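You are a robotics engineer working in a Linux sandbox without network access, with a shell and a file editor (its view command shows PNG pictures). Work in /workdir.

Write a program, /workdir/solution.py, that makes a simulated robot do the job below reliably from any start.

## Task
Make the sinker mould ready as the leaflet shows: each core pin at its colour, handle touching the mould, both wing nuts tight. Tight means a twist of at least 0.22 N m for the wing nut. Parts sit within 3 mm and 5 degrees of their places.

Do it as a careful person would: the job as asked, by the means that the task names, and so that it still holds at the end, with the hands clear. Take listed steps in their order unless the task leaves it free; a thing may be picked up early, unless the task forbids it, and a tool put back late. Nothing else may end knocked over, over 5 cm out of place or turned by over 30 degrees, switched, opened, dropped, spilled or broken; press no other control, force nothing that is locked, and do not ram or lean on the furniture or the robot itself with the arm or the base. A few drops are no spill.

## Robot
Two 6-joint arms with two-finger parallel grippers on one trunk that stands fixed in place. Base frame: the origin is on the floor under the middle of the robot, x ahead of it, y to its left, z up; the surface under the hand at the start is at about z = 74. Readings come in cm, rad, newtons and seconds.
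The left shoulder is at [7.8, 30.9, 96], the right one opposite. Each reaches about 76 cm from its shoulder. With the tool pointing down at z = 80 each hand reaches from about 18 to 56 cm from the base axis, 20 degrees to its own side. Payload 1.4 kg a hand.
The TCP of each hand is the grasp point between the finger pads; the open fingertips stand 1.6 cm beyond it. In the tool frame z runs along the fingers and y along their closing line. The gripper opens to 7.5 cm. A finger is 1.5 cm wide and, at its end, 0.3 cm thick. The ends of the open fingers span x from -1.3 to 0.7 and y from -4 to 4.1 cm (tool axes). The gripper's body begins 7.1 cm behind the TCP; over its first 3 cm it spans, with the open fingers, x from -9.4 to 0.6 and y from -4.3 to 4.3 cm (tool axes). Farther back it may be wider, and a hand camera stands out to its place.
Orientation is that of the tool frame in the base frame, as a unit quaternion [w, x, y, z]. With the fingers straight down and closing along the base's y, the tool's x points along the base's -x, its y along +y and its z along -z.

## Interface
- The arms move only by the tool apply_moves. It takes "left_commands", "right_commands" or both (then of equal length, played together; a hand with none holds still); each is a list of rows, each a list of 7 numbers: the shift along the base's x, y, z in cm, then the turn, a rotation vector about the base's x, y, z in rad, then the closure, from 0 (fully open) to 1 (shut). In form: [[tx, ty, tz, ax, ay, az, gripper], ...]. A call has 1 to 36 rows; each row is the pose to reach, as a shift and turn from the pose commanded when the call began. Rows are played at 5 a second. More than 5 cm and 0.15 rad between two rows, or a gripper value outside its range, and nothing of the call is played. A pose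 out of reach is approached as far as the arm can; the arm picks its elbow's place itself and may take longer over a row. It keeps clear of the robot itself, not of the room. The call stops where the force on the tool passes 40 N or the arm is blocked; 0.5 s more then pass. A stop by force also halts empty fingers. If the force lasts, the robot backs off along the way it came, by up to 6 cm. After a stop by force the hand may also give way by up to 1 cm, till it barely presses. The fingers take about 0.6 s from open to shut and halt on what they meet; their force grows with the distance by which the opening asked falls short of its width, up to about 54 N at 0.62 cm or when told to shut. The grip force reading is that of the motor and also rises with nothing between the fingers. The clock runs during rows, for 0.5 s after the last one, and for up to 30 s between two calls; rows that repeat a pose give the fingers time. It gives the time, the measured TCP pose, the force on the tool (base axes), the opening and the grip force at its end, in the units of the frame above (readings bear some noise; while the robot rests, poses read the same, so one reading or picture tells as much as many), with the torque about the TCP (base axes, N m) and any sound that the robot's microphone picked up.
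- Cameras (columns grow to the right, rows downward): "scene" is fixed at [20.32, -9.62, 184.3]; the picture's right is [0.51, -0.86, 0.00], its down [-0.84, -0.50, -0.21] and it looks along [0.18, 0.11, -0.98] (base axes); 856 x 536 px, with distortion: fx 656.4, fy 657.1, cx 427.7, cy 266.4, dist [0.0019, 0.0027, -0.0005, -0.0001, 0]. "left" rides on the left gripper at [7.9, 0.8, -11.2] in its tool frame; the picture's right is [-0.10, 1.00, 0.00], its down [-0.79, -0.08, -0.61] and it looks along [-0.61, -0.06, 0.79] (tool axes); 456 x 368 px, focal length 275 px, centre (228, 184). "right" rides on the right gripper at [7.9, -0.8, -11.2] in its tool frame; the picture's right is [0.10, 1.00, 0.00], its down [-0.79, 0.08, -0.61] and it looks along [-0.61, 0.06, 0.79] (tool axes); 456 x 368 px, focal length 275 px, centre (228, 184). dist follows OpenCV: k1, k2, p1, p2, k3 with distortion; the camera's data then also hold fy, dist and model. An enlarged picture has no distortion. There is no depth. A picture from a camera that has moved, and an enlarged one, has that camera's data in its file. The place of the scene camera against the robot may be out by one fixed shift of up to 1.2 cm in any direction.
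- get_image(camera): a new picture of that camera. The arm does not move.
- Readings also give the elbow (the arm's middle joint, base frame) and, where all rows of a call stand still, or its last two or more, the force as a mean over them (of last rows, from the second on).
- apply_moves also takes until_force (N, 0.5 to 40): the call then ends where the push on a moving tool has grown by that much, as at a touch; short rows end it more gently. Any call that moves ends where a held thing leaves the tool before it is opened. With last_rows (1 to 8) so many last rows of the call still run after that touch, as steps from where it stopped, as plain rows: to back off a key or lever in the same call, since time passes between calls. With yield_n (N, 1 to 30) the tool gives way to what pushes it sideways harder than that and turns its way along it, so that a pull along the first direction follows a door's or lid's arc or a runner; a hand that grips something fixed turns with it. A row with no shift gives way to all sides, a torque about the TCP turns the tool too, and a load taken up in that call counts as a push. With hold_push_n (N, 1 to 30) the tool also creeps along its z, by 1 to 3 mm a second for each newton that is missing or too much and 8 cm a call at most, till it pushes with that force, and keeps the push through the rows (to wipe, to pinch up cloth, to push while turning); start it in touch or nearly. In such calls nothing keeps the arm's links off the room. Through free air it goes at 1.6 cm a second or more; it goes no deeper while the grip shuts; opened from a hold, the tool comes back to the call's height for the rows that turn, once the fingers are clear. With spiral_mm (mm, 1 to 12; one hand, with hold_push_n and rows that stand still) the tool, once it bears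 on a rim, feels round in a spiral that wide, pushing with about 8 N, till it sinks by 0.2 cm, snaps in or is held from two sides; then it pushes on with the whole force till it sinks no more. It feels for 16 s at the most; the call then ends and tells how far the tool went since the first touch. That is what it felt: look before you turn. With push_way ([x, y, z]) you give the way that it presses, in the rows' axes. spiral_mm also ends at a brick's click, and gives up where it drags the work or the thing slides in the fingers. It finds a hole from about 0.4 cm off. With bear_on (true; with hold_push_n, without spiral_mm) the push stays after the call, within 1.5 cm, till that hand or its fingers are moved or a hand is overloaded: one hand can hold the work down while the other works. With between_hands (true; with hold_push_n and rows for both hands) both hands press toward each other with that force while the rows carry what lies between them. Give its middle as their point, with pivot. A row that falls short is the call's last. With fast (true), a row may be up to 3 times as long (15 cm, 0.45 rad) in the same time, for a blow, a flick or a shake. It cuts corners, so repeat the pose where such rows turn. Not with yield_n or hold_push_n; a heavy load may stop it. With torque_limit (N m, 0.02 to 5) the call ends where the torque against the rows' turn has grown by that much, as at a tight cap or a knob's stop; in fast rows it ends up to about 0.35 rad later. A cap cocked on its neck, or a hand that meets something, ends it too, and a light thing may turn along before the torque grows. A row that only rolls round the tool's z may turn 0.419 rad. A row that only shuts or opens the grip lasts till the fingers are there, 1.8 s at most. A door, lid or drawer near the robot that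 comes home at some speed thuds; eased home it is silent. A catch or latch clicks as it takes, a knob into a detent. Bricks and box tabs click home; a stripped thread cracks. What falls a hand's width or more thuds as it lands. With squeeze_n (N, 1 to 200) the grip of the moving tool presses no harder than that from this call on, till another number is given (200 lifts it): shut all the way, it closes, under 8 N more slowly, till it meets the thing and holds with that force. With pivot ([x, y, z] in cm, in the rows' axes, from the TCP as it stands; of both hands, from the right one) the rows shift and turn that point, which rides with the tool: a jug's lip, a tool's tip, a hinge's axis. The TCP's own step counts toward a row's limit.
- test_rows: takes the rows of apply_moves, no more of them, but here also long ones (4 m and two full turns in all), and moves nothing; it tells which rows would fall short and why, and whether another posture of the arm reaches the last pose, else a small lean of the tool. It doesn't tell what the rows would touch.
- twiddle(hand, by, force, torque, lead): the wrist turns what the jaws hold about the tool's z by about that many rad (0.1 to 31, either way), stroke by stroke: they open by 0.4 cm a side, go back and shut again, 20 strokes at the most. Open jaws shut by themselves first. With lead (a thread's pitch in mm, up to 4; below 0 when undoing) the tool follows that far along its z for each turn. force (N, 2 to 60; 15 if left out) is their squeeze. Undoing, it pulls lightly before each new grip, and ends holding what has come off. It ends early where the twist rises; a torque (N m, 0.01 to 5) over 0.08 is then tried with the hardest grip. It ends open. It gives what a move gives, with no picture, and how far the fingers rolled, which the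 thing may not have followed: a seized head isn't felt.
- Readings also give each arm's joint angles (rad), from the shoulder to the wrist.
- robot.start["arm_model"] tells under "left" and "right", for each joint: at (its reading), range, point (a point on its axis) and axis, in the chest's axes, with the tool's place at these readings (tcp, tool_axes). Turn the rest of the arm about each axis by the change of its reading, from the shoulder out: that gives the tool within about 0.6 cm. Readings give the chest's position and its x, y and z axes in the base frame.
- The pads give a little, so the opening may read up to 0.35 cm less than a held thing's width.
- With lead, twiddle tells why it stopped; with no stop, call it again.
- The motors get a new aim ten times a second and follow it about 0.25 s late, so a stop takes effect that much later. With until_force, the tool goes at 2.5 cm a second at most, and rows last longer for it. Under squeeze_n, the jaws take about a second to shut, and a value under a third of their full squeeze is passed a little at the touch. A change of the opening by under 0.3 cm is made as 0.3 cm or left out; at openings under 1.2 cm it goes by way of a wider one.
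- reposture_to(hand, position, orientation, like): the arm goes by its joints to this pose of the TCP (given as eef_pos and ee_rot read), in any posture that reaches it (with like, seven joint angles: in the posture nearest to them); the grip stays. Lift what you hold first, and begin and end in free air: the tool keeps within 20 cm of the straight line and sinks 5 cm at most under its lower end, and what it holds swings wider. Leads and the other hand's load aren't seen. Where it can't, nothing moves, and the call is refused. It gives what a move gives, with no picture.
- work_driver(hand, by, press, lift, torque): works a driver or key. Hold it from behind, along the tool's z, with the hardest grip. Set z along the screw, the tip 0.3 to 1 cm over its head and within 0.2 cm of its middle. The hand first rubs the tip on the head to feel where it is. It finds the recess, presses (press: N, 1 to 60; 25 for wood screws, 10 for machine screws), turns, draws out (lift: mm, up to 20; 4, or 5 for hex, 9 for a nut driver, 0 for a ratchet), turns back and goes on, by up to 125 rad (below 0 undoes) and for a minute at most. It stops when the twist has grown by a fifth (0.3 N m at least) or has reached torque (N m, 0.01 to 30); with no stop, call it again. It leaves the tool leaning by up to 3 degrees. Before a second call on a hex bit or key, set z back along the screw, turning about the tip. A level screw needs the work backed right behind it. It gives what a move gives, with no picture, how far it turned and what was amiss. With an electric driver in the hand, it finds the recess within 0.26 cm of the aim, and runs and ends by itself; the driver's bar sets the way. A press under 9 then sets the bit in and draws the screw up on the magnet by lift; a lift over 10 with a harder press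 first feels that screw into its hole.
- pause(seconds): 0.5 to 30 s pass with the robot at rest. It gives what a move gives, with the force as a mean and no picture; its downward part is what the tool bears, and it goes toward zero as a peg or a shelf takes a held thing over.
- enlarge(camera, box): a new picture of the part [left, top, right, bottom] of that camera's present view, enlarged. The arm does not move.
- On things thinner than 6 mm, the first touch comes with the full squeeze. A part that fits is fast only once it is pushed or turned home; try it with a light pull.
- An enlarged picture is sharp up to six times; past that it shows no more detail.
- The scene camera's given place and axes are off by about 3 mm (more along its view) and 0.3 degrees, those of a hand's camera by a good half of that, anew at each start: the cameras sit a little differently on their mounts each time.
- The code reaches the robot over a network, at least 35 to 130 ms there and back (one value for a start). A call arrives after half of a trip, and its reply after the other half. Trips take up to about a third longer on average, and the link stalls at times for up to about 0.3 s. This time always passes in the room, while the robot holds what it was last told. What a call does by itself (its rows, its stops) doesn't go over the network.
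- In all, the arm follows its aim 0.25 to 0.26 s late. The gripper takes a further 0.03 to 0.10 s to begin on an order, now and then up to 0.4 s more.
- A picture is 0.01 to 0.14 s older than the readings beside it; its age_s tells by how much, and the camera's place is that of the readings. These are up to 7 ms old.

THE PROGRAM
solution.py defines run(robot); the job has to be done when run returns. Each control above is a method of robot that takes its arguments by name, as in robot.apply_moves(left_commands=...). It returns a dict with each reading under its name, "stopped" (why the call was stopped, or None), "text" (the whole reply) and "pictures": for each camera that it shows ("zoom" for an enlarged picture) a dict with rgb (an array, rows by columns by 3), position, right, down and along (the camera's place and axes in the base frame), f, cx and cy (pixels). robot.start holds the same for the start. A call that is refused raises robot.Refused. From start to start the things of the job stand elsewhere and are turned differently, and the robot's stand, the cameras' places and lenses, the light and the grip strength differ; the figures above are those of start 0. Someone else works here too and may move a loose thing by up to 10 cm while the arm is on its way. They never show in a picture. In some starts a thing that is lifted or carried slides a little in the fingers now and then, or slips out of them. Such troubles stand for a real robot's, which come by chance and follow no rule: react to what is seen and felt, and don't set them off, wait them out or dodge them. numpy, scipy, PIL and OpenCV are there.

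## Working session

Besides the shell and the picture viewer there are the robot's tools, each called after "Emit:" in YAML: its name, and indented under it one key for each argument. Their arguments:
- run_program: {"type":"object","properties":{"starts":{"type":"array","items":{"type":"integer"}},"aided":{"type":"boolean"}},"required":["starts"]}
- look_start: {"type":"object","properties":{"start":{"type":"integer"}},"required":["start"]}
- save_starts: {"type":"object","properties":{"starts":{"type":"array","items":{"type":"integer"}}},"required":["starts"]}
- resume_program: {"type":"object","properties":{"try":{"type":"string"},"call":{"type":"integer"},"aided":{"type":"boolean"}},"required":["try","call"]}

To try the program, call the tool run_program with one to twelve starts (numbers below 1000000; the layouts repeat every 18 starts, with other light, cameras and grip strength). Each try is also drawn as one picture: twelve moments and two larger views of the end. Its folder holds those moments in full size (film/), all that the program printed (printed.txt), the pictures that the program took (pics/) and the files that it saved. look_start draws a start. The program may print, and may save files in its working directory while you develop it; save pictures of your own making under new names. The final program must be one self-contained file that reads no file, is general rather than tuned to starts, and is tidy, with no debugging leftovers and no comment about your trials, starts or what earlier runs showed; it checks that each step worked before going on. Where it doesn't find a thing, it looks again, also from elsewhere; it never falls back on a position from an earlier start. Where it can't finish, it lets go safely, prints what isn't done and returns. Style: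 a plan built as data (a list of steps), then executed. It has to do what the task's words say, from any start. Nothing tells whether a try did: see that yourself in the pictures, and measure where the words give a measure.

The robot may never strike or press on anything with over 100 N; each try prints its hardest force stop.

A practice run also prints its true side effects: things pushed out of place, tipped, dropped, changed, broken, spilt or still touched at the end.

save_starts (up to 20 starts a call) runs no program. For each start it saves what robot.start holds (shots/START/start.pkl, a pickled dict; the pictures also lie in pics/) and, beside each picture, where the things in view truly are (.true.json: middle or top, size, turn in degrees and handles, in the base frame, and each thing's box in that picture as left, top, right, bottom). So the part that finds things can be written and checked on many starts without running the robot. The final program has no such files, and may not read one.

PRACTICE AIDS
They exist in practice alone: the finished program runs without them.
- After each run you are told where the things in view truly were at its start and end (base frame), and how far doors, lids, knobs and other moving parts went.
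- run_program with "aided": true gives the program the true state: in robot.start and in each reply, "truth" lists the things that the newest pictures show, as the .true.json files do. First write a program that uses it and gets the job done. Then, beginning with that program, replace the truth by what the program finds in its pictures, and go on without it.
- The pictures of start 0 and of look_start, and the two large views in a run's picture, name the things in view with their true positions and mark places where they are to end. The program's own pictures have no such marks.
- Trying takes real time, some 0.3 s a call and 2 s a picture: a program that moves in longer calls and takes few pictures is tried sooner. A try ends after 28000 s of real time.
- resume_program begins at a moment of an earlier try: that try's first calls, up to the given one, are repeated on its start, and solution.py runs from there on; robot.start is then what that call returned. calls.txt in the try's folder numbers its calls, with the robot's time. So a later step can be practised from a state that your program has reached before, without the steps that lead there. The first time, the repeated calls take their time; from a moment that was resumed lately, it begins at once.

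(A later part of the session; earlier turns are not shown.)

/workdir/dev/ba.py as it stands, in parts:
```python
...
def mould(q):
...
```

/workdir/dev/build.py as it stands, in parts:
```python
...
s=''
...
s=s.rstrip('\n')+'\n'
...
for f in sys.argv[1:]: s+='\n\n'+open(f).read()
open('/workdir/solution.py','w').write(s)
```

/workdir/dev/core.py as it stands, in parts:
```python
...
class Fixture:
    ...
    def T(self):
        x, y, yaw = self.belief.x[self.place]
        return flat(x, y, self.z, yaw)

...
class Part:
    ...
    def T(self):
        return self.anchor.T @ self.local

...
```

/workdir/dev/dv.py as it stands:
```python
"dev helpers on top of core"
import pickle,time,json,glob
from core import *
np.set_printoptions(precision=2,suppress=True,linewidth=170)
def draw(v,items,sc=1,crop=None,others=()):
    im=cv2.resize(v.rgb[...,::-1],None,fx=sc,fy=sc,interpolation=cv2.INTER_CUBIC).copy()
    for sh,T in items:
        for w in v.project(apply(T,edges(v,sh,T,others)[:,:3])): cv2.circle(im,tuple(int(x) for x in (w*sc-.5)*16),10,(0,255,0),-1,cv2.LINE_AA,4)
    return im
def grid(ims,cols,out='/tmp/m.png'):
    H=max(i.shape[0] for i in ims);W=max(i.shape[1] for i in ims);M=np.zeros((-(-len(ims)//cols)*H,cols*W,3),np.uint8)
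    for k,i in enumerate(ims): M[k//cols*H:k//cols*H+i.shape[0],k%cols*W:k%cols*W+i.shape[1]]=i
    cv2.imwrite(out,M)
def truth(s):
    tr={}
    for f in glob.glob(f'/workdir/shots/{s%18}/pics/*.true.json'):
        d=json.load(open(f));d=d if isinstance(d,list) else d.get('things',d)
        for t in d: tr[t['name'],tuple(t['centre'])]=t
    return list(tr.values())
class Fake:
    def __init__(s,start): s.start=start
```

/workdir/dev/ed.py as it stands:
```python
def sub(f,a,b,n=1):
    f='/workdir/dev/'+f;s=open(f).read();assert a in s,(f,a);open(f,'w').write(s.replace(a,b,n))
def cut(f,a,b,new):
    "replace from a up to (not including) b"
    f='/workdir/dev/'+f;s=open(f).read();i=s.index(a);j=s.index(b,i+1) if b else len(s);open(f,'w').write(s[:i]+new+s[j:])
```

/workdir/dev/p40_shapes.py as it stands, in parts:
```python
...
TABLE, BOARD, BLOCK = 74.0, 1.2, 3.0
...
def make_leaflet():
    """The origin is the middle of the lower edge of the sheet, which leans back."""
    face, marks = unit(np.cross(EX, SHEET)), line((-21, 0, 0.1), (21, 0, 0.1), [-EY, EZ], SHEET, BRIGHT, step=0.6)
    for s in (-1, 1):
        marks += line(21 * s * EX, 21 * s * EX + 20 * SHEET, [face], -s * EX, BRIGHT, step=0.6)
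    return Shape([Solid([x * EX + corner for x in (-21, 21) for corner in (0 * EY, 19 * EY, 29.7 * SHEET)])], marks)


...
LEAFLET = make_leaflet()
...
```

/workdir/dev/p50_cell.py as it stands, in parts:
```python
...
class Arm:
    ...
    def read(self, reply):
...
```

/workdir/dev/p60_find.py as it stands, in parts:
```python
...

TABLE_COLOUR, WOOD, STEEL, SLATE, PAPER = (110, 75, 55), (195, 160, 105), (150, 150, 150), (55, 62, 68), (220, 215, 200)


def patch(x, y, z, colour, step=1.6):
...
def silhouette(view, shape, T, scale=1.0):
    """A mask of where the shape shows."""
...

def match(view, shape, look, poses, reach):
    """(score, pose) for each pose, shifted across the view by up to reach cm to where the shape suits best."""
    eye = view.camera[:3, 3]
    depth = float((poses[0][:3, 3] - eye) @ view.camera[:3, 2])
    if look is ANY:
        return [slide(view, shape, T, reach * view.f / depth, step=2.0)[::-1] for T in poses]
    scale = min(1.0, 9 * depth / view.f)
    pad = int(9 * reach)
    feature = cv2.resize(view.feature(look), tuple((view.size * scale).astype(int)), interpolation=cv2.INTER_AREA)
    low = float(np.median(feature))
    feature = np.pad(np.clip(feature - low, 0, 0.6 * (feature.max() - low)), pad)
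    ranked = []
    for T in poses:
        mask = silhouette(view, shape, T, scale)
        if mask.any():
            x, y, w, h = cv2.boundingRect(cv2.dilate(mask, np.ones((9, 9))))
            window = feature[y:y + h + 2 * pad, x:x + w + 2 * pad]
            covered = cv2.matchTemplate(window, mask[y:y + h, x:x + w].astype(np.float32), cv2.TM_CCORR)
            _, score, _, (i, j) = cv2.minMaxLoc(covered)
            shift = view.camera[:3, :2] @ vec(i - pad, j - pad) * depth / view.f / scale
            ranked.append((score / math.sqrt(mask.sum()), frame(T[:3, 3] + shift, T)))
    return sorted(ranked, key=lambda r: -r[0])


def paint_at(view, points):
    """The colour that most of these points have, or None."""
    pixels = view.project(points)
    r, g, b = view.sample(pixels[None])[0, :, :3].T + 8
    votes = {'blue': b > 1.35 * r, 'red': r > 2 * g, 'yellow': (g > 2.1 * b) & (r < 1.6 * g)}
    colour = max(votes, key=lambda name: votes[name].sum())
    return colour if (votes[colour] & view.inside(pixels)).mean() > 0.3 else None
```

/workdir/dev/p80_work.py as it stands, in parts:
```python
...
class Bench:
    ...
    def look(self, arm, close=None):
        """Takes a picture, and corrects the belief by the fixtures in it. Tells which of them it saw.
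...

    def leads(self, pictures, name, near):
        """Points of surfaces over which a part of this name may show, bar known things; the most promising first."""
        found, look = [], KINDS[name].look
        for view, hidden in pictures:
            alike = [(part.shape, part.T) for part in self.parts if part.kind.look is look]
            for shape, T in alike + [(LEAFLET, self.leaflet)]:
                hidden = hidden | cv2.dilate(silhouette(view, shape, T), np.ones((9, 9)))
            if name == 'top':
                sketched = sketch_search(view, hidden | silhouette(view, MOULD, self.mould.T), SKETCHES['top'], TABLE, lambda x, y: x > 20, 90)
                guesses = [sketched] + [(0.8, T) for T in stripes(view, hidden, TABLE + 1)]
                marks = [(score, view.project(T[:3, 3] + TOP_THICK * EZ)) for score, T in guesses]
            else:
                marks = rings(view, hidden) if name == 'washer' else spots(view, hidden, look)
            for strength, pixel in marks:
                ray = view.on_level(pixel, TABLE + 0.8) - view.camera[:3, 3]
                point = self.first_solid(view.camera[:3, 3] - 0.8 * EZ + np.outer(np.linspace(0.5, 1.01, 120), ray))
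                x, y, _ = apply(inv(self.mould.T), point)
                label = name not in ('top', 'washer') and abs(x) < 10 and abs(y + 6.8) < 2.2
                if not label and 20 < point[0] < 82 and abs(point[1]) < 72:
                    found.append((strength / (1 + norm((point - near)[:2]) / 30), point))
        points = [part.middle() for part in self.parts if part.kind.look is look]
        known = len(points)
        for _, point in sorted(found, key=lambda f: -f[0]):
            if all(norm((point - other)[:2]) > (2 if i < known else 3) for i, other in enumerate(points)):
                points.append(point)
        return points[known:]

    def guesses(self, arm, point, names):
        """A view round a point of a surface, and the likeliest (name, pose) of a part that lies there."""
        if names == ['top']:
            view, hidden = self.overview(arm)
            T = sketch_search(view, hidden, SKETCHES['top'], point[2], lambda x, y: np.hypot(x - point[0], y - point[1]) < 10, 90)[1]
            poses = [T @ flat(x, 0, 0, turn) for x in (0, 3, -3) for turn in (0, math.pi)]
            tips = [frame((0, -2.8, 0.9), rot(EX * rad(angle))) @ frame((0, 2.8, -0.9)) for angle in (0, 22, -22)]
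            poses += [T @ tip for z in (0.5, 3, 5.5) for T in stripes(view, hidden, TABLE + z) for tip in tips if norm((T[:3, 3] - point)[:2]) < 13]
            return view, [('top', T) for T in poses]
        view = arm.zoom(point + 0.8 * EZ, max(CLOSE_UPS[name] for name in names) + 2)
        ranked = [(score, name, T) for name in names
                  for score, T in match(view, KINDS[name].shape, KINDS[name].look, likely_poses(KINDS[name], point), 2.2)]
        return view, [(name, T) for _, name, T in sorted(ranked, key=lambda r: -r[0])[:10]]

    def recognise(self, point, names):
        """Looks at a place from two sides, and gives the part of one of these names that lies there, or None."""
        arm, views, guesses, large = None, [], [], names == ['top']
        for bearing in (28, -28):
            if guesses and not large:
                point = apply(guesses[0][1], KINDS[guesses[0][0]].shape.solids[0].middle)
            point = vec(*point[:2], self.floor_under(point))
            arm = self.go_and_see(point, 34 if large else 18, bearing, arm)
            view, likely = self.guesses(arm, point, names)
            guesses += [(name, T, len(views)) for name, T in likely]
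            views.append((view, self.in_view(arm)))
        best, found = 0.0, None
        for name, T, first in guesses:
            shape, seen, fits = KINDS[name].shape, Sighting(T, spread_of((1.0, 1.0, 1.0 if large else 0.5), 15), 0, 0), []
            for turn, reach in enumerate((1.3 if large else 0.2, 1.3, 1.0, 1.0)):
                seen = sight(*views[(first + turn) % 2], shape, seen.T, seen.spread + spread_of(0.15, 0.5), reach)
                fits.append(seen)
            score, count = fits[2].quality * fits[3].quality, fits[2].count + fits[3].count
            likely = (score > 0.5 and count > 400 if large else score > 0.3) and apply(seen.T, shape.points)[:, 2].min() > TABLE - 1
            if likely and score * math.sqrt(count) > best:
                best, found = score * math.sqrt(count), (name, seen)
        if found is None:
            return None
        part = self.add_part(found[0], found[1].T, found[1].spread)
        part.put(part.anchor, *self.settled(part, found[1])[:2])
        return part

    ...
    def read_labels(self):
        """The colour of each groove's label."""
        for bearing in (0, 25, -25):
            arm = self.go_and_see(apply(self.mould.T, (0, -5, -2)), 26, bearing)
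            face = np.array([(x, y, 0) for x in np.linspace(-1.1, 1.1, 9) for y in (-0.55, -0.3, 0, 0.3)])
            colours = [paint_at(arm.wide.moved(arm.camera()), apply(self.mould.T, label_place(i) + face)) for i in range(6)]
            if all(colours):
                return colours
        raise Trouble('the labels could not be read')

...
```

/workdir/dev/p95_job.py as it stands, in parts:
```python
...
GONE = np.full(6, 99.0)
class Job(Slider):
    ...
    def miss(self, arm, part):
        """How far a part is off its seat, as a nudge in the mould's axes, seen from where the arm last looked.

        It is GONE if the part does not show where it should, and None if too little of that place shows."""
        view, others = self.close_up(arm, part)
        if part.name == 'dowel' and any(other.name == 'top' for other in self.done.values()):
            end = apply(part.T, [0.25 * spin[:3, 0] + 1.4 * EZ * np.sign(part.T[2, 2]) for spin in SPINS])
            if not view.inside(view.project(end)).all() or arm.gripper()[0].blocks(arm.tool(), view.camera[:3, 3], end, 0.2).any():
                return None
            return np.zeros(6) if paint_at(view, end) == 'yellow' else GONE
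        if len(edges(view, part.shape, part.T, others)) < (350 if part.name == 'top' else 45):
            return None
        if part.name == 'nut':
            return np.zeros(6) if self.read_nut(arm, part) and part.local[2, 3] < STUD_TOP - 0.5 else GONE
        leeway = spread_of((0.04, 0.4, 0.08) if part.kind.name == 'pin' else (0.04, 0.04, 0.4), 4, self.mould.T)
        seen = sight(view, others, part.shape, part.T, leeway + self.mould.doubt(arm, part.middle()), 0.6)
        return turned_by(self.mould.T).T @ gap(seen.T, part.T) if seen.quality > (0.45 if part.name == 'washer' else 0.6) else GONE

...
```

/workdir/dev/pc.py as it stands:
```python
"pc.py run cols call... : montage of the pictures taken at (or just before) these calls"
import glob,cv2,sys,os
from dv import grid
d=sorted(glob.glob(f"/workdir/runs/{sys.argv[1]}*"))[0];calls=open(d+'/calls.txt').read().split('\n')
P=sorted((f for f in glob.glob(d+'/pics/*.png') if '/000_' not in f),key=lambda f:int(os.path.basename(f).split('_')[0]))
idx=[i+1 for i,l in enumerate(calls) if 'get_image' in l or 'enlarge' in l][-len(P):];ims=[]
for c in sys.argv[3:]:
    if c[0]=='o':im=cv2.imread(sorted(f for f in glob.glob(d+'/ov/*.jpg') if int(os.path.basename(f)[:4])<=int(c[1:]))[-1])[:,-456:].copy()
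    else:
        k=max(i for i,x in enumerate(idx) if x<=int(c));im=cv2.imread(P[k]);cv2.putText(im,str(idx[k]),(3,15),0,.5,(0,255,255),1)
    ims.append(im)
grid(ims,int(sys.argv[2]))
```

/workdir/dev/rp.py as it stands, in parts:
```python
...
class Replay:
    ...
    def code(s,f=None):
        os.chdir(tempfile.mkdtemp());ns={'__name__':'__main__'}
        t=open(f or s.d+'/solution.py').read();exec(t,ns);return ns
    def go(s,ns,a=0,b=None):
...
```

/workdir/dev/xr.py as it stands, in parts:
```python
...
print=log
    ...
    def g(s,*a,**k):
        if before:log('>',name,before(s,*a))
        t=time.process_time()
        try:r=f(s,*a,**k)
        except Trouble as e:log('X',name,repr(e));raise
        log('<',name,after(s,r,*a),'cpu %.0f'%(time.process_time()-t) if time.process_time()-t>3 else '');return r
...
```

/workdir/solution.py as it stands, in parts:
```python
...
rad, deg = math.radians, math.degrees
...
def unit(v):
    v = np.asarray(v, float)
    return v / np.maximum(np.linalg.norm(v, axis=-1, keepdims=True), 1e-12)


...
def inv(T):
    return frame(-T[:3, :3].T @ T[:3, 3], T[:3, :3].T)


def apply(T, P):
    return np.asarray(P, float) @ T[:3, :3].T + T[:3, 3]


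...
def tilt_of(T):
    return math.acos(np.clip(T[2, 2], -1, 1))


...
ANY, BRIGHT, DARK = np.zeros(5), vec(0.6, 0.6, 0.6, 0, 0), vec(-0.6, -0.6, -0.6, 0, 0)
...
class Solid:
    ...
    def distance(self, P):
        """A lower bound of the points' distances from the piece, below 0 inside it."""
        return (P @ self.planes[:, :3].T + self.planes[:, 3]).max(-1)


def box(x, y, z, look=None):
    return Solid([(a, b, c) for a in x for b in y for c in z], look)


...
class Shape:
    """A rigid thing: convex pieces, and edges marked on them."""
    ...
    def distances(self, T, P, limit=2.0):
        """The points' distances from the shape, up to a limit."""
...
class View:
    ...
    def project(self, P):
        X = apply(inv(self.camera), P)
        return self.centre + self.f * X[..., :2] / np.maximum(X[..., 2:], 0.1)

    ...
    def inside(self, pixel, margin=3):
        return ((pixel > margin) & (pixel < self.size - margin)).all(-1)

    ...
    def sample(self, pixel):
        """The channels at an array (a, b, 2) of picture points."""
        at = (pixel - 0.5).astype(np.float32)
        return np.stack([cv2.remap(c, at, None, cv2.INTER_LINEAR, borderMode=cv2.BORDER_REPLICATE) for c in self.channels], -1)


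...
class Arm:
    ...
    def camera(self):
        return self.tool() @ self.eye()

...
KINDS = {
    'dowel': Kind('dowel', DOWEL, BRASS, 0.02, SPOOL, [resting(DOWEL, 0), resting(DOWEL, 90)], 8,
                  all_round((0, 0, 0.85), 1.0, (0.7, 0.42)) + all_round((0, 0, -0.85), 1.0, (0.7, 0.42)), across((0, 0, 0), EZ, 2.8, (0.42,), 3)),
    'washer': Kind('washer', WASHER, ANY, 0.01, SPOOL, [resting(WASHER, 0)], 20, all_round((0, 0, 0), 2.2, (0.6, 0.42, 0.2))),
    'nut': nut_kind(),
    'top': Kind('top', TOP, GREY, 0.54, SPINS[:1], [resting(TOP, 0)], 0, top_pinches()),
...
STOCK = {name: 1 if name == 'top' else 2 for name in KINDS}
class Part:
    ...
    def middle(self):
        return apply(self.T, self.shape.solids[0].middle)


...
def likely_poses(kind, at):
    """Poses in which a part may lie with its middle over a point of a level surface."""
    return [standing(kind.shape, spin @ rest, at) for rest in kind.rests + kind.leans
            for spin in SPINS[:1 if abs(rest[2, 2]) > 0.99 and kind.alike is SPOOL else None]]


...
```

View /tmp/m.png

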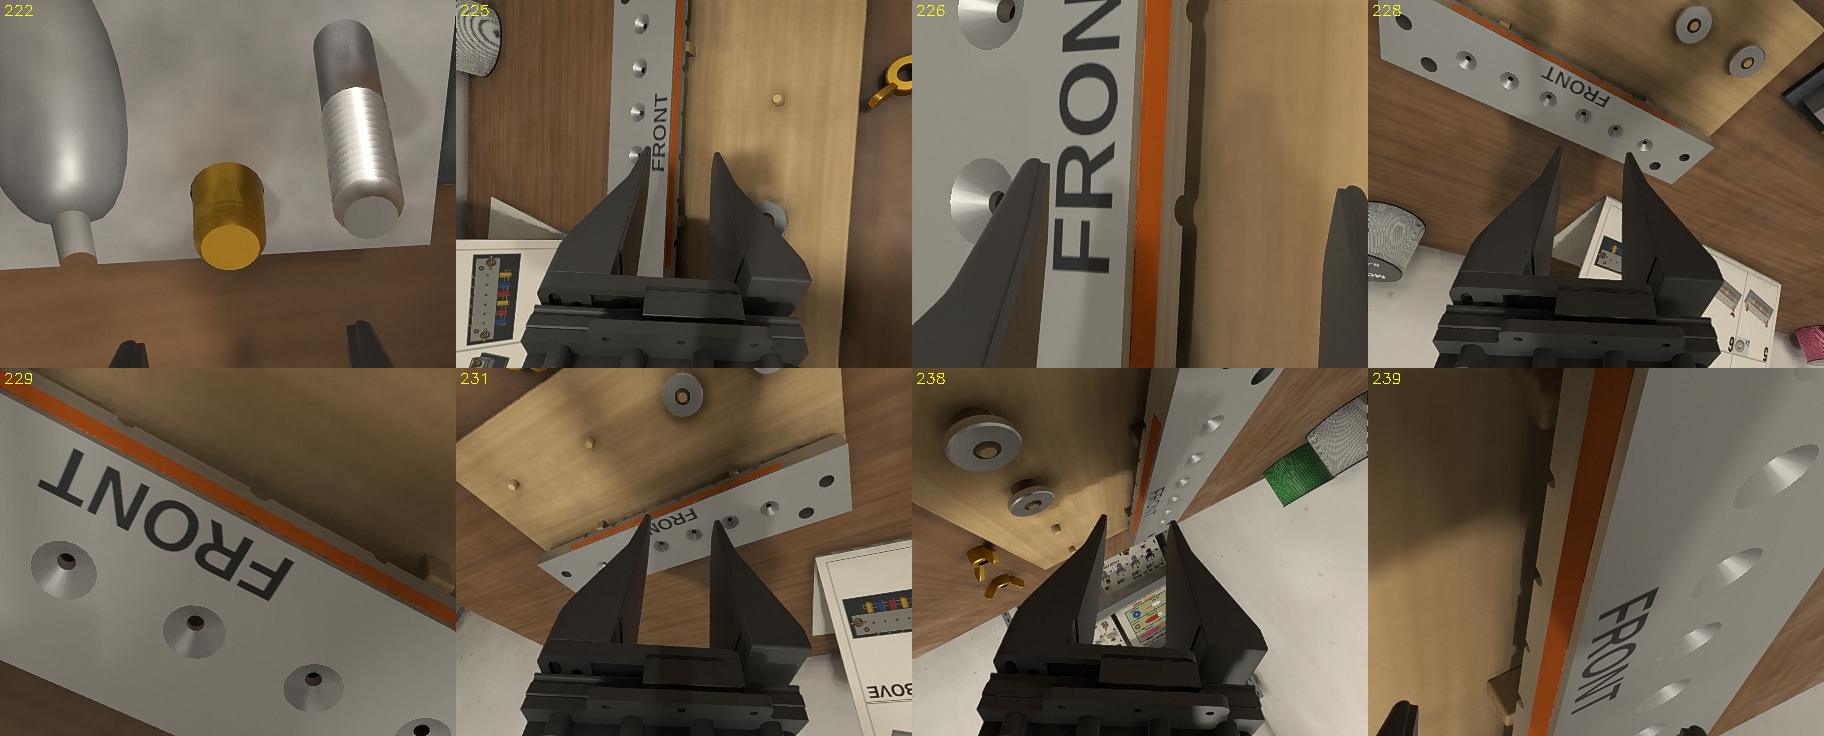

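```bash
cd /workdir/dev; ./r pc.py 038_start5 4 87 88 90 91 101 102 104 105; cat dbg.py; ls /workdir/runs/038_start5; cat rp.py; cat p40_shapes.py
```

```text
# development hooks: everything verbose goes to log.txt, overlays to ov/
import os,builtins
LOG=open('log.txt','w');T0=time.time();STATE={'calls':0,'ov':0,'truth':[],'rec':[]}
def log(*a): builtins.print(f"[{STATE['calls']} {time.time()-T0:.0f}s]",*a,file=LOG,flush=True)
def hook(robot):
    pickle.dump(robot.start,open('start.pkl','wb'));os.makedirs('ov',exist_ok=True);STATE['truth0']=robot.start.get('truth');STATE['mould']=([t for t in STATE['truth0'] or [] if t['name']=='sinker mould'] or [dict(centre=(50,0),yaw=-90)])[0]
    for name in('apply_moves','get_image','enlarge','reposture_to','pause','twiddle'):
        def wrap_(f,name=name):
            def g(**k):
                r=f(**k);STATE['calls']+=1
                if r.get('truth'):
                    STATE['truth']=r['truth']
                    for t in r['truth']:
                        if t['name']=='sinker mould':STATE['mould']=t
                ex=[l for l in r['text'].split('\n') if l and not l.startswith(('stops so far','left_','right_','chest','time_s','left joints','right joints'))]
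                if ex and name not in('get_image','enlarge'): log('  !',name,' / '.join(ex)[:300])
                STATE['rec'].append((name,k,{a:b for a,b in r.items() if a not in('text','pictures')}))
                return r
            return g
        setattr(robot,name,wrap_(getattr(robot,name)))
def overlay(views,shape,T,others,tag):
    ims=[]
    for v in views:
        im=v.rgb[...,::-1].copy()
        for w in v.project(apply(T,edges(v,shape,T,others)[:,:3])): cv2.circle(im,tuple(int(x) for x in (w-.5)*16),9,(0,255,0),-1,cv2.LINE_AA,4)
        ims.append(im)
    STATE['ov']+=1;im=np.hstack(ims);cv2.putText(im,f"{STATE['calls']} {tag}",(3,360),0,.5,(0,255,255),1)
    cv2.imwrite(f"ov/{STATE['calls']:04d}_{STATE['ov']:03d}.jpg",im,[cv2.IMWRITE_JPEG_QUALITY,90])
_measure=Fixture.measure
def measure(self,arm,views,others):
    f=_measure(self,arm,views,others)
    if f:
        d=gap(f.T,self.T);log('  fix',self.name,arm.hand,f'q {f.quality:.2f} n {f.count}',d[:3],np.degrees(d[3:]))
        overlay([v.moved(arm.camera()) for v in views],CLOSED_MOULD if self.closed else self.shape,f.T,[o for o in others if not(self.closed and o[0] is TOP)],f'{self.name} {f.quality:.2f}')
    else:log('  fix',self.name,arm.hand,'none',len(edges(views[0].moved(arm.camera()),self.shape,self.T,others)))
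    return f
Fixture.measure=measure
_loosen=Belief.loosen
def loosen(self,part,sigma):
    if part.stop-part.start==3 and np.max(sigma)<9:log('SURPRISE',part,sigma)
    _loosen(self,part,sigma)
Belief.loosen=loosen
def finish():
    pickle.dump(STATE['rec'],open('rec.pkl','wb'));builtins.print('calls',STATE['calls'],'real %.0f s'%(time.time()-T0),'cpu %.0f'%time.process_time())
_sight=sight
QUIET=[False]
def sight(view,others,shape,T,spread,reach=0.0):
    s=_sight(view,others,shape,T,spread,reach)
    if not QUIET[0]:
        d=gap(s.T,T);log(f'  sight q {s.quality:.2f} n {s.count}',d[:3],np.degrees(d[3:]).round(1),'sd',np.sqrt(np.diag(s.spread))[:3]);overlay([view],shape,s.T,others,f'{s.quality:.2f}')
    return s
_rec=Bench.recognise
def recognise(self,point,names):
    QUIET[0]=True;V=[];z={h:a.zoom for h,a in self.arms.items()}
    for h,a in self.arms.items(): a.zoom=lambda *x,h=h:(V.append(z[h](*x)),V[-1])[1]
    t=time.process_time()
    try:p=_rec(self,point,names)
    finally:
        QUIET[0]=False
        for a in self.arms.values(): del a.zoom
    log('recognise',point,'->',p and (p.name,p.middle(),round(deg(tilt_of(p.T))),round(deg(yaw_of(p.T)))),'cpu %.1f'%(time.process_time()-t))
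    V=V or [self.active.wide.moved(self.active.camera())]
    overlay(V,p.shape if p else DOWEL,p.T if p else frame(point),[],p.name if p else 'none')
    return p
Bench.recognise=recognise
def true_parts(B,names=None):
    "compare with truth in the mould's frame"
    tr=STATE['truth'];m=[t for t in tr if t['name']=='sinker mould']
    return [(t['name'],t['centre'],t['yaw'],t['tilt']) for t in tr if not names or any(n in t['name'] for n in names)]
calls.txt
ck132.pkl
ck173.pkl
ck222.pkl
ck236.pkl
ck257.pkl
ck261.pkl
ck273.pkl
ck277.pkl
ck281.pkl
film
film.png
log.txt
ov
pics
printed.txt
rec.pkl
solution.py
start.pkl
"replay: R=Replay(run); ns=R.code() (that run's code); R.go(ns,from_call,to_call). Pictures and replies are the recorded ones."
import glob,os,json,pickle,cv2,numpy as np,tempfile
class End(BaseException):pass
def pic(f):
    d=json.load(open(f[:-4]+'.json'));d['rgb']=cv2.imread(f)[...,::-1].copy();return d
class Replay:
    class Refused(Exception):pass
    def __init__(s,run):
        s.d=glob.glob(f'/workdir/runs/{run}*')[0];s.rec=pickle.load(open(s.d+'/rec.pkl','rb'))
        P=sorted((f for f in glob.glob(s.d+'/pics/*.png') if '/000_' not in f),key=lambda f:int(os.path.basename(f).split('_')[0]))
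        s.files=dict(zip([i for i,r in enumerate(s.rec) if r[0] in('get_image','enlarge')],P));s.i=0;s.end=len(s.rec)
        for n in('apply_moves','get_image','enlarge','reposture_to','pause','twiddle'):setattr(s,n,lambda n=n,**k:s.call(n,k))
    def call(s,n,k):
        if s.i>=s.end or s.rec[s.i][0]!=n:print('replay ends at',s.i,n);raise End
        r=dict(s.rec[s.i][2],text='')
        if s.i in s.files:r['pictures']={k['camera'] if n=='get_image' else 'zoom':pic(s.files[s.i])}
        s.i+=1;return r
    def code(s,f=None):
        os.chdir(tempfile.mkdtemp());ns={'__name__':'__main__'}
        t=open(f or s.d+'/solution.py').read();exec(t,ns);return ns
    def go(s,ns,a=0,b=None):
        s.i=a;s.end=b or len(s.rec);n=int(s.d.split('start')[1]);f=s.d+'/start.pkl'
        s.start=pickle.load(open(f if os.path.exists(f) else f'/workdir/shots/{n}/start.pkl','rb'))
        if a:s.start=dict(s.start,time_s=1.);open('/workdir/dev/resume.txt','w').write(f'{os.path.basename(s.d)}/ck{a}.pkl')
        if s.rec[0][2].get('truth'):s.start['truth']=s.rec[max(a-1,0)][2]['truth']
        import __main__;__main__.__dict__.update({k:v for k,v in ns.items() if isinstance(v,type)})
        try:ns['run'](s)
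        except End:pass
# ---------------------------------------------------------------- the things (cm)
# Boards and mould: x along the length to the robot's right, y away from the robot, z up.

TABLE, BOARD, BLOCK = 74.0, 1.2, 3.0
GROOVES = (np.arange(6) - 2.5) * 3.0
HOLES = {side: vec(-9.8 * s, 1.6, 0) for side, s in SIDE.items()}
STUDS = {side: vec(-11.4 * s, -0.6, 0) for side, s in SIDE.items()}
STUD_TOP, TOP_THICK, WASHER_THICK = 3.3, 1.4, 0.4
SHAFTS = {'red': 0.115, 'yellow': 0.16, 'blue': 0.21}
ORANGE = vec(0.7, -0.2, -0.7, 0, 0)
SHEET = rot(EX * rad(58)) @ EY


def label_place(i):
    return vec(GROOVES[i], -6.8, -2.18)


def make_mould():
    """The origin is the middle of the block's upper face."""
    solids = [box((-12.8, 12.8), (-2.8, 2.8), (-2.2, 0)), box((-14, 14), (-7.8, 3.4), (-BLOCK, -2.2)),
              box((-8.97, 8.97), (-5.19, -4.21), (-2.2, -0.83))]
    marks = line((-13.7, -7.75, -2.33), (13.7, -7.75, -2.33), [EZ], weight=0.3)
    marks += line((-12.7, -2.8, -2.18), (12.7, -2.8, -2.18), [-EY], weight=0.3)
    for y in (-5.19, -4.21):
        marks += line((-8.9, y, -0.83), (8.9, y, -0.83), [EZ], weight=0.3, step=0.45)
    for side, s in (('left', -1), ('right', 1)):
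        solids.append(turned([(0, 0.4), (STUD_TOP - 0.2, 0.4), (STUD_TOP, 0.29)], STUDS[side], n=16))
        marks += line((12.8 * s, -2.8, 0), (12.8 * s, 2.8, 0), [EZ, s * EX], -s * EX, BRIGHT, step=0.2)
        marks += line((12.8 * s, -2.8, -0.1), (12.8 * s, -2.8, -2.1), [-EY, s * EX])
        marks += line((14 * s, -7.4, -2.33), (14 * s, 2.9, -2.33), [EZ], weight=0.3)
        marks += ring(HOLES[side], 0.516, DARK, n=24) + ring(STUDS[side] + STUD_TOP * EZ, 0.29, weight=0.5, n=16)
        for a, b in zip([-12.8, *(GROOVES + 0.5)], [*(GROOVES - 0.5), 12.8]):
            marks += line((a, 2.8 * s, 0), (b, 2.8 * s, 0), [EZ, s * EY], -s * EY, BRIGHT, step=0.25)
        for i in range(6):
            at = label_place(i)
            marks += line(at + (1.28 * s, -0.5, 0), at + (1.28 * s, 0.5, 0), [EZ], -s * EX, COLOUR, step=0.2)
            marks += line(at + (-1, 0.745 * s, 0), at + (1, 0.745 * s, 0), [EZ], -s * EY, COLOUR, step=0.25)
    return Shape(solids, marks)


def make_top():
    """The origin is the middle of the lower face."""
    h, marks = TOP_THICK, line((-12.8, -2.8, 0), (12.8, -2.8, 0), [-EY], weight=0.5)
    for side, s in (('left', -1), ('right', 1)):
        marks += line((12.8 * s, -2.8, h), (12.8 * s, 2.8, h), [EZ, s * EX], step=0.2)
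        marks += line((12.8 * s, -2.8, 0), (12.8 * s, 2.8, 0), [s * EX], weight=0.5)
        marks += line((-12.8, 2.8 * s, h), (12.8, 2.8 * s, h), [EZ, s * EY])
        marks += line((12.8 * s, -2.8, 0.1), (12.8 * s, -2.8, h - 0.1), [-EY, s * EX], step=0.2)
        marks += ring(HOLES[side] + h * EZ, 0.537) + ring(STUDS[side] + h * EZ, 0.467)
        marks += line((9 * s, -2.8, 0.68), (9 * s, -2.8, 1.1), [-EY], -s * EX, ORANGE, step=0.1)
        marks += line((-8.8, -2.8, 0.89 + 0.31 * s), (8.8, -2.8, 0.89 + 0.31 * s), [-EY], -s * EZ, ORANGE)
    for x in GROOVES:
        marks += ring(vec(x, 0, h), 0.67, weight=0.5)
    return Shape([box((-12.8, 12.8), (-2.8, 2.8), (0, h))], marks)


def make_board(x, y, free):
    """A board whose edges show up to y = free."""
    marks = []
    for s in (-1, 1):
        marks += line((x * s, -y, 1.12), (x * s, free, 1.12), [EZ], -s * EX, BRIGHT, step=0.3)
        if s * y <= free:
            marks += line((-x, y * s, 1.12), (x, y * s, 1.12), [EZ], -s * EY, BRIGHT, step=0.4)
    return [box((-x, x), (-y, y), (0, BOARD))], marks


SLOTS = [frame(((i - 2.5) * 3.6, -2.9, 2.85), turn_between(EZ, EY)) for i in range(6)]
HOLDERS = [vec(x, 7.2, BOARD) for x in (-4, 4)]
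WASHER_PEGS = [vec(x, -4.5, 2.1) for x in (-10, -5)]
TOP_REST = frame((0, 4.5, 2.2))


def make_pin_board():
    solids, marks = make_board(12, 9.5, 9.5)
    for y0, y1, z, slot in ((0.9, 1.5, 3.0, 0.3), (-5.72, -5.12, 2.5, 0.85)):
        for i in range(7):
            a, b = max(-10.8, (i - 3.5) * 3.6 + slot), min(10.8, (i - 2.5) * 3.6 - slot)
            solids.append(box((a, b), (y0, y1), (BOARD, z)))
            marks += line((a, y0, z), (b, y0, z), [EZ], weight=0.5) + line((a, y1, z), (b, y1, z), [EZ], weight=0.5)
    for at in HOLDERS:
        solids.append(turned([(0, 1.1), (0.78, 1.1)], at, n=16))
        marks += ring(at + 0.78 * EZ, 1.09, weight=0.5) + ring(at + 0.78 * EZ, 0.555)
    return Shape(solids, marks)


def make_clamp_board():
    solids, marks = make_board(13.5, 8.5, 3)
    solids += [turned([(BOARD, 0.35), (top, 0.35)], vec(x, -4.5, 0), n=8) for x, top in ((-10, 2.4), (-5, 2.4), (2, 1.95), (9.5, 1.95))]
    solids += [box((x - 0.5, x + 0.5), (1.0, 8.0), (BOARD, 2.2)) for x in (-6, 6)]
    return Shape(solids, marks)


def make_leaflet():
    """The origin is the middle of the lower edge of the sheet, which leans back."""
    face, marks = unit(np.cross(EX, SHEET)), line((-21, 0, 0.1), (21, 0, 0.1), [-EY, EZ], SHEET, BRIGHT, step=0.6)
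    for s in (-1, 1):
        marks += line(21 * s * EX, 21 * s * EX + 20 * SHEET, [face], -s * EX, BRIGHT, step=0.6)
    return Shape([Solid([x * EX + corner for x in (-21, 21) for corner in (0 * EY, 19 * EY, 29.7 * SHEET)])], marks)


def make_pin(r):
    """The origin is the handle's shoulder, and z runs along the shaft."""
    return Shape([turned([(-3.1, 0.47), (-2.8, 0.72), (-0.2, 0.72), (0, 0.52)], look=COLOUR, n=24),
                  turned([(0, r), (6.0, r), (6.3, 0.7 * r)], look=GREY, n=12)])


def make_nut():
    """The origin is the middle of the lower face, and x runs along the wings."""
    wing = [(0.7, 0.25), (1.14, 0.25), (1.96, 1.04), (2.06, 1.27), (1.95, 1.72), (1.76, 1.9), (1.53, 1.88), (0.7, 1.1)]
    hub = turned([(0, 0.8), (0.04, 0.83), (1.04, 0.83), (1.08, 0.8)], look=BRASS)
    wings = [Solid([(s * x, y, z) for x, z in wing for y in (-0.16, 0.16)], BRASS) for s in (-1, 1)]
    return Shape([hub] + wings, ring(1.08 * EZ, 0.43, n=24) + ring(0 * EZ, 0.46, n=24, normal=-EZ))


FINGER = np.array([(1.6, -0.62, 0.275), (-1.14, -2.65, 0.75), (-5.5, -4.7, 2.5), (-7.1, -5.6, 2.6)])  # z, back edge, thickness
FINGER_FRONT = 0.61


@functools.lru_cache(64)
def make_gripper(width):
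    """Fingers and body in the tool frame."""
    solids = [box((-9.4, 0.6), (-6.5, 6.5), (-13, -6.4))]
    for s in (-1, 1):
        cuts = [[(x, s * (width / 2 + y), z) for x in (back, FINGER_FRONT) for y in (0, thick)] for z, back, thick in FINGER]
        solids += [Solid(cuts[0] + cuts[1], DARK), Solid(cuts[1] + cuts[2], DARK), Solid(cuts[2] + cuts[3])]
    return Shape(solids)


@functools.lru_cache(64)
def gripper_skin(width):
    """Points all over the hand, its camera and wrist, each with the extra room that it wants."""
    points = []
    for z in np.r_[np.arange(1.6, -1.2, -0.25), np.arange(-1.5, -7, -0.6)]:
        back, thick = (np.interp(-z, -FINGER[:, 0], FINGER[:, i]) for i in (1, 2))
        for x in np.linspace(back, FINGER_FRONT, int((FINGER_FRONT - back) / (0.25 if z > -1.2 else 0.6)) + 2):
            points += [(x, s * (width / 2 + y), z, 0) for s in (-1, 1) for y in (0, thick)]
    for xs, ys, zs in (((-9.4, 0.6), (-5.5, 5.5), (-10, -7.1)), ((6.6, 9.2), (-2, 2), (-12.7, -9.9)), ((-9, 0), (-4, 4), (-26, -14))):
        points += [(x, y, z, 0.5) for x in np.linspace(*xs, 6) for y in np.linspace(*ys, 6) for z in zs]
    return np.array(points)


MOULD, TOP, PIN_BOARD, CLAMP_BOARD, NUT = make_mould(), make_top(), make_pin_board(), make_clamp_board(), make_nut()
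LEAFLET = make_leaflet()
CLOSED_MOULD = Shape(MOULD.solids + TOP.solids, np.vstack([MOULD.marks, TOP.marks]))
PINS = {colour: make_pin(r) for colour, r in SHAFTS.items()}
DOWEL = Shape([turned([(-1.4, 0.41), (-1.17, 0.5), (1.17, 0.5), (1.4, 0.41)], look=BRASS)],
              ring(1.4 * EZ, 0.41, weight=0.7) + ring(-1.4 * EZ, 0.41, weight=0.7, normal=-EZ))
WASHER = Shape([turned([(-0.2, 1.04), (-0.14, 1.1), (0.14, 1.1), (0.2, 1.04)])],
               [row for s in (-1, 1) for r, z, n in ((0.44, 0.2, 28), (1.07, 0.17, 64)) for row in ring(s * z * EZ, r, n=n, normal=s * EZ)])
```

View /tmp/m.png

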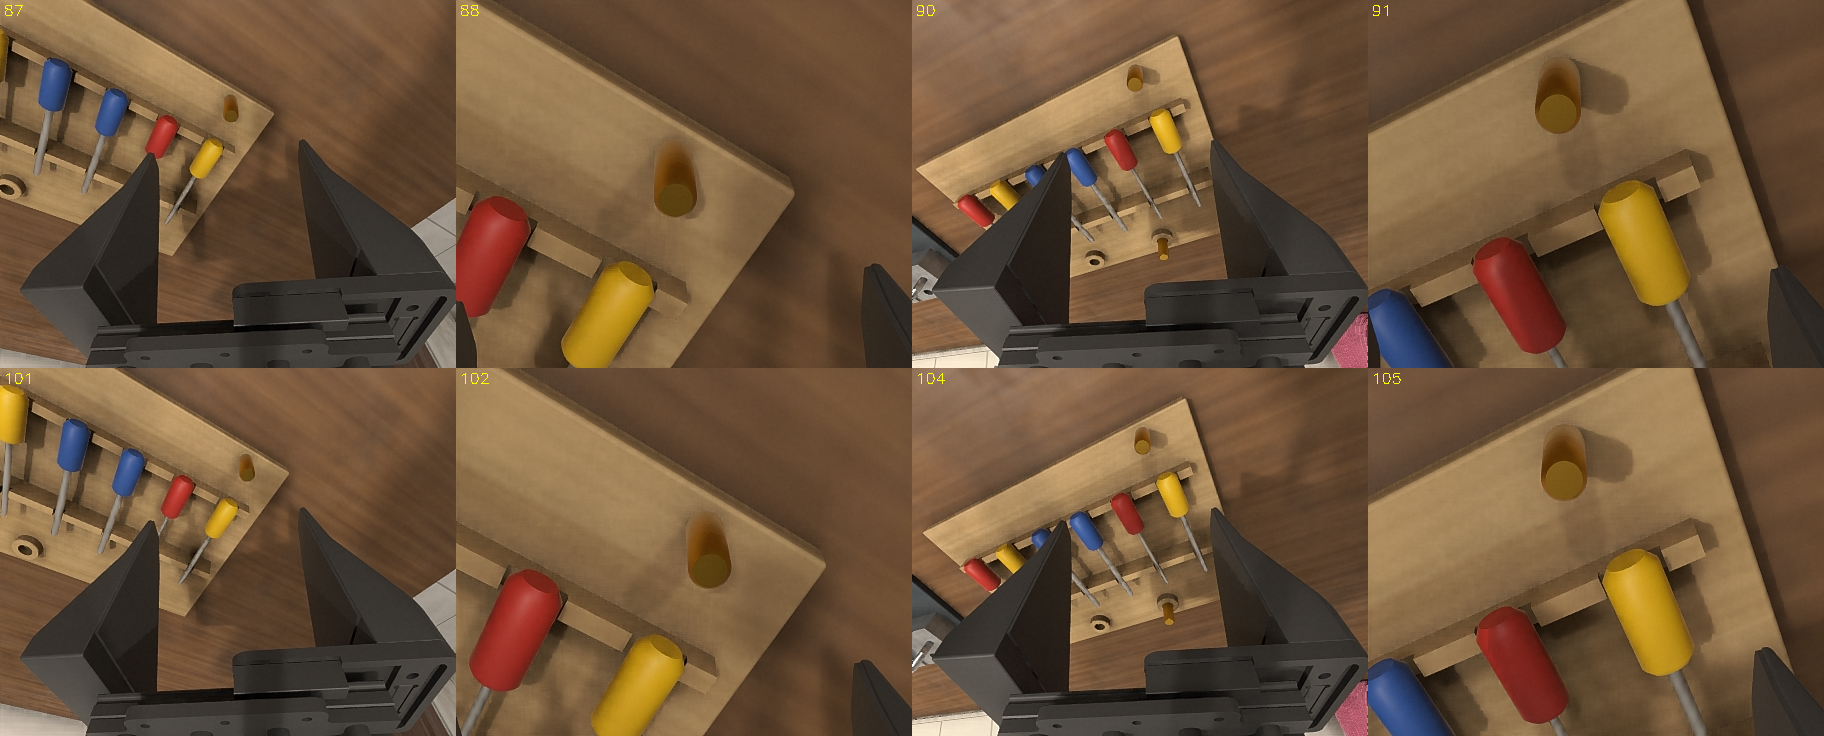

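```bash
cd /workdir/dev; sed -n 1,83p p30_vision.py; sed -n 108,118p p30_vision.py; cat > t33.py <<'EOF'
import rp,sys
R=rp.Replay('038_start5');ns=R.code(sys.argv[1] if len(sys.argv)>1 else None)
B=ns['Bench'];g=B.guesses;np=ns['np']
def guesses(s,arm,pt,names):
    v,L=g(s,arm,pt,names);print(R.i,pt,[(n,T[:3,3].round(1).tolist(),round(ns['deg'](ns['tilt_of'](T)))) for n,T in L[:6]]);return v,L
B.guesses=guesses
R.go(ns,0,92)
print(open('log.txt').read()[-300:])
EOF
./r t33.py
```

```text
# ---------------------------------------------------------------- model-based vision

# What an edge looks like from outside to inside, over the channels red, green, blue, yellowness, colourfulness.
ANY, BRIGHT, DARK = np.zeros(5), vec(0.6, 0.6, 0.6, 0, 0), vec(-0.6, -0.6, -0.6, 0, 0)
BRASS, GREY, COLOUR = vec(0, 0, 0, 1, 0), vec(0, 0, 0.5, -1, -0.5), vec(0, 0, 0, 0, 1)


class Solid:
    """A convex piece. With a look, its outline counts as an edge of the shape."""

    def __init__(self, points, look=None):
        self.points, self.look = np.asarray(points, float), look
        self.planes = np.unique(np.round(ConvexHull(self.points).equations, 4), axis=0)
        self.middle = (self.points.max(0) + self.points.min(0)) / 2
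        self.radius = np.linalg.norm(self.points - self.middle, axis=1).max()

    def blocks(self, eye, ray, far, grow):
        """Which of the rays from the eye enter the piece before they are `far` long."""
        to = self.middle - eye
        hit = to @ to - (ray @ to) ** 2 < (self.radius + abs(grow)) ** 2
        if hit.any():
            rate = ray[hit] @ self.planes[:, :3].T
            t = (grow - self.planes[:, 3] - self.planes[:, :3] @ eye) / np.where(abs(rate) < 1e-9, 1e-9, rate)
            enter, leave = np.where(rate < 0, t, -1e9).max(1), np.where(rate >= 0, t, 1e9).min(1)
            hit[hit] = (enter < leave) & (enter < far[hit]) & (leave > 0)
        return hit

    def distance(self, P):
        """A lower bound of the points' distances from the piece, below 0 inside it."""
        return (P @ self.planes[:, :3].T + self.planes[:, 3]).max(-1)


def box(x, y, z, look=None):
    return Solid([(a, b, c) for a in x for b in y for c in z], look)


def turned(profile, at=(0, 0, 0), axis=EZ, look=None, n=32):
    """A body of revolution from (height, radius) pairs."""
    R = turn_between(EZ, axis)
    angles = np.arange(n) * 2 * math.pi / n
    return Solid([at + R @ vec(r * math.cos(a), r * math.sin(a), h) for h, r in profile for a in angles], look)


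def line(a, b, faces, inward=(0, 0, 0), look=ANY, weight=1.0, step=0.3):
    """Edge samples as rows: point, tangent, the normals of two faces, the inward side, look, weight."""
    a, b = np.array(a, float), np.array(b, float)
    n = max(2, round(norm(b - a) / step))
    return [np.r_[a + (b - a) * (i + 0.5) / n, unit(b - a), faces[0], faces[-1], inward, look, weight] for i in range(n)]


def ring(middle, r, look=ANY, weight=1.0, n=20, normal=EZ, long=None):
    rows = []
    for a in (np.arange(n) + 0.5) * 2 * math.pi / n:
        c, s = math.cos(a), math.sin(a)
        if long is None or abs(c) > 0.5:
            out, along = vec(r * c, (long or r) * s, 0), vec(-r * s, (long or r) * c, 0)
            rows.append(np.r_[middle + out, unit(along), normal, normal, -out, look, weight])
    return rows


class Shape:
    """A rigid thing: convex pieces, and edges marked on them."""

    def __init__(self, solids, marks=()):
        self.solids, self.marks = solids, np.array(marks).reshape(-1, 21)
        self.points = np.vstack([s.points for s in solids])
        self.radius = np.linalg.norm(self.points, axis=1).max()

    def blocks(self, T, eye, P, grow):
        ray = (P - eye) @ T[:3, :3]
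        far, eye = np.linalg.norm(ray, axis=1), apply(inv(T), eye)
        return np.any([s.blocks(eye, ray / far[:, None], far - 0.05, grow) for s in self.solids], axis=0)

    def distances(self, T, P, limit=2.0):
        """The points' distances from the shape, up to a limit."""
        P, result = apply(inv(T), P), np.full(len(P), limit)
        for s in self.solids:
            near = ((P - s.middle) ** 2).sum(1) < (s.radius + limit) ** 2
            if near.any():
                result[near] = np.minimum(result[near], s.distance(P[near]))
        return result



    def on_level(self, pixel, z):
        ray, eye = self.ray(pixel), self.camera[:3, 3]
        return eye + ray * (z - eye[2]) / np.minimum(ray[..., 2:], -1e-3)

    def inside(self, pixel, margin=3):
        return ((pixel > margin) & (pixel < self.size - margin)).all(-1)

    def feature(self, look):
        return sum(float(w) * c for w, c in zip(look, self.channels))

88 [38.53 36.08 75.2 ] [('nut', [40.4, 35.7, 78.9], 110), ('nut', [40.4, 35.5, 78.9], 110), ('nut', [40.5, 35.7, 78.7], 110), ('nut', [40.5, 35.2, 78.7], 110), ('nut', [40.5, 35.9, 78.7], 110), ('nut', [40.6, 35.0, 78.7], 110)]
91 [40.86 35.56 75.2 ] [('nut', [41.5, 36.8, 77.9], 110), ('nut', [41.3, 36.7, 77.8], 110), ('nut', [42.1, 36.4, 76.3], 22), ('nut', [41.9, 35.7, 76.5], 45), ('nut', [41.1, 36.3, 77.9], 110), ('nut', [41.1, 36.2, 77.9], 110)]
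replay ends at 92 get_image
n 411 [-0.02 -0.   -0.01] [ 0.04 -0.   -0.04]
[85 21s]   fix clamp board left none 9
[87 21s]   fix pin board left q 0.99 n 257 [0.02 0.08 0.05] [ 0.04 -0.08  0.01]
[90 22s]   fix pin board left q 0.97 n 317 [0.13 0.13 0.06] [ 0.05 -0.15  0.15]
[91 26s] recognise [38.53 36.08 75.09] -> None cpu 3.4
```

```bash
cd /workdir/dev; cat > e.py <<'EOF'
from ed import *
sub('p40_shapes.py','''LEAFLET = make_leaflet()
''','''LEAFLET = make_leaflet()
LABELS, STRIPE = Shape([box((-9, 9), (-7.6, -6), (-2.2, -2.18))]), Shape([box((-9, 9), (-2.82, -2.8), (0.55, 1.25))])
''')
sub('p60_find.py','''def match(view, shape, look, poses, reach):''','''def match(view, hidden, shape, look, poses, reach):''')
sub('p60_find.py','''    feature = cv2.resize(view.feature(look), tuple((view.size * scale).astype(int)), interpolation=cv2.INTER_AREA)
    low = float(np.median(feature))
    feature = np.pad(np.clip(feature - low, 0, 0.6 * (feature.max() - low)), pad)
''','''    feature = view.feature(look)
    feature = cv2.resize((feature - np.median(feature)) * (hidden == 0), tuple((view.size * scale).astype(int)), interpolation=cv2.INTER_AREA)
    feature = np.pad(np.clip(feature, 0, 0.6 * feature.max()), pad)
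''')
cut('p60_find.py','def paint_at(',None,'''def paint_at(view, points):
    """The colour at these points, whatever black or white is mixed in, or None."""
    pixels = view.project(points)
    colour = view.sample(pixels[None])[0, :, :3].mean(0)
    name = max(TINTS, key=lambda name: TINTS[name] @ colour)
    return name if view.inside(pixels).all() and TINTS[name] @ colour > 0.2 * colour.mean() + 3 else None
''')
sub('p60_find.py','''(220, 215, 200)
''','''(220, 215, 200)
TINTS = {'red': unit((2, -1, -1)), 'yellow': unit((5, 2, -7)), 'blue': unit((-5, -1, 6))}
''')
sub('p80_work.py','''    def leads(self, pictures, name, near):''','''    def decoys(self, view, look):
        """A mask of where known things show that may pass for a part with this look."""
        known = [(LEAFLET, self.leaflet), (LABELS, self.mould.T)] + [(STRIPE, part.T) for part in self.parts if part.name == 'top']
        known = known[:1 if look is ANY else None] + [(part.shape, part.T) for part in self.parts if part.kind.look is look]
        width = 2 * round(0.45 * view.f / (view.camera[2, 3] - TABLE)) + 1
        return cv2.dilate(np.max([silhouette(view, shape, T) for shape, T in known], axis=0), np.ones((width, width)))

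    def has_room(self, shape, T):
        """Whether a part can lie so, for the table, the labels and the other parts."""
        core = shape.solids[0]
        others = [(part.shape, part.T) for part in self.parts] + [(LABELS, self.mould.T)]
        room = min(other.distances(at, apply(T, core.middle[None]))[0] for other, at in others)
        return room > -0.5 * core.distance(core.middle) and apply(T, shape.points)[:, 2].min() > TABLE - 1

    def leads(self, pictures, name, near):''')
sub('p80_work.py','''            alike = [(part.shape, part.T) for part in self.parts if part.kind.look is look]
            for shape, T in alike + [(LEAFLET, self.leaflet)]:
                hidden = hidden | cv2.dilate(silhouette(view, shape, T), np.ones((9, 9)))
''','''            hidden = hidden | self.decoys(view, look)
''')
sub('p80_work.py','''                x, y, _ = apply(inv(self.mould.T), point)
                label = name not in ('top', 'washer') and abs(x) < 10 and abs(y + 6.8) < 2.2
                if not label and 20''','''                if 20''')
sub('p80_work.py','''        ranked = [(score, name, T) for name in names
                  for score, T in match(view, KINDS[name].shape, KINDS[name].look, likely_poses(KINDS[name], point), 2.2)]
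        return view, [(name, T) for _, name, T in sorted(ranked, key=lambda r: -r[0])[:10]]
''','''        look = KINDS[names[0]].look
        hidden = self.decoys(view, look)
        ranked = [(score, name, T) for name in names
                  for score, T in match(view, hidden, KINDS[name].shape, look, likely_poses(KINDS[name], point), 2.2)[:8]]
        return view, [(name, T) for _, name, T in sorted(ranked, key=lambda r: -r[0])]
''')
sub('p80_work.py','''            likely = (score > 0.5 and count > 400 if large else score > 0.3) and apply(seen.T, shape.points)[:, 2].min() > TABLE - 1
            if likely and score * math.sqrt(count) > best:''','''            likely = score > 0.5 and count > 400 if large else score > 0.3
            if likely and score * math.sqrt(count) > best and self.has_room(shape, seen.T):''')
sub('p80_work.py','''            if all(colours):''','''            if all(colours.count(colour) == STOCK[colour + ' pin'] for colour in TINTS):''')
sub('p95_job.py','''if paint_at(view, end) == 'yellow' else GONE''','''if paint_at(view, end) else GONE''')
EOF
python e.py; python build.py xr.py; cat > t33.py <<'EOF'
import rp,sys
R=rp.Replay(sys.argv[1]);t=open('/workdir/solution.py').read()
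t=t.replace("            if likely and score * math.sqrt(count) > best and","            SC.append((round(score*math.sqrt(count),1),name,round(score,2),count,round(deg(tilt_of(seen.T))),self.has_room(shape,seen.T)))\n            if likely and score * math.sqrt(count) > best and").replace("        if found is None:\n","        builtins.print(STATE['calls'],sorted(SC)[::-1][:2],[max([s for s in SC if s[1]==n]) for n in names]);SC.clear()\n        if found is None:\n")
t=t.replace("    return name if view.inside(pixels).all()","    PA.append((name,round(float(TINTS[name]@colour/colour.mean()),2),round(float(sorted(v@colour for v in TINTS.values())[1]/(TINTS[name]@colour)),2)))\n    return name if view.inside(pixels).all()")
open('/tmp/s.py','w').write('SC=[];PA=[]\n'+t)
ns=R.code('/tmp/s.py')
R.go(ns,0,int(sys.argv[2]))
print(''.join(l for l in open('log.txt') if 'recog' in l or 'X ' in l or 'Error' in l));print(ns['PA'])
EOF
./r t33.py 038_start5 92; ./r t33.py 038_start4 42
```

```text
replay ends at 38 apply_moves

[('blue', 0.32, -0.77), ('red', 0.65, 0.77), ('yellow', 0.86, 0.7), ('red', 0.66, 0.77), ('blue', 0.35, -0.77), ('yellow', 0.92, 0.71), ('yellow', 0.19, 0.66), ('yellow', 0.55, 0.68), ('yellow', 0.71, 0.69), ('yellow', 0.79, 0.7), ('yellow', 0.86, 0.7), ('yellow', 0.85, 0.71)]
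replay ends at 41 get_image

[('blue', 0.33, -0.76), ('red', 0.49, 0.74), ('yellow', 0.82, 0.67), ('red', 0.54, 0.75), ('blue', 0.35, -0.76), ('yellow', 0.83, 0.68), ('blue', 0.32, -0.76), ('red', 0.48, 0.75), ('yellow', 0.83, 0.68), ('red', 0.53, 0.75), ('blue', 0.34, -0.76), ('yellow', 0.83, 0.68), ('blue', 0.33, -0.76), ('red', 0.49, 0.74), ('yellow', 0.88, 0.68), ('red', 0.52, 0.75), ('blue', 0.35, -0.76), ('yellow', 0.84, 0.68)]
```

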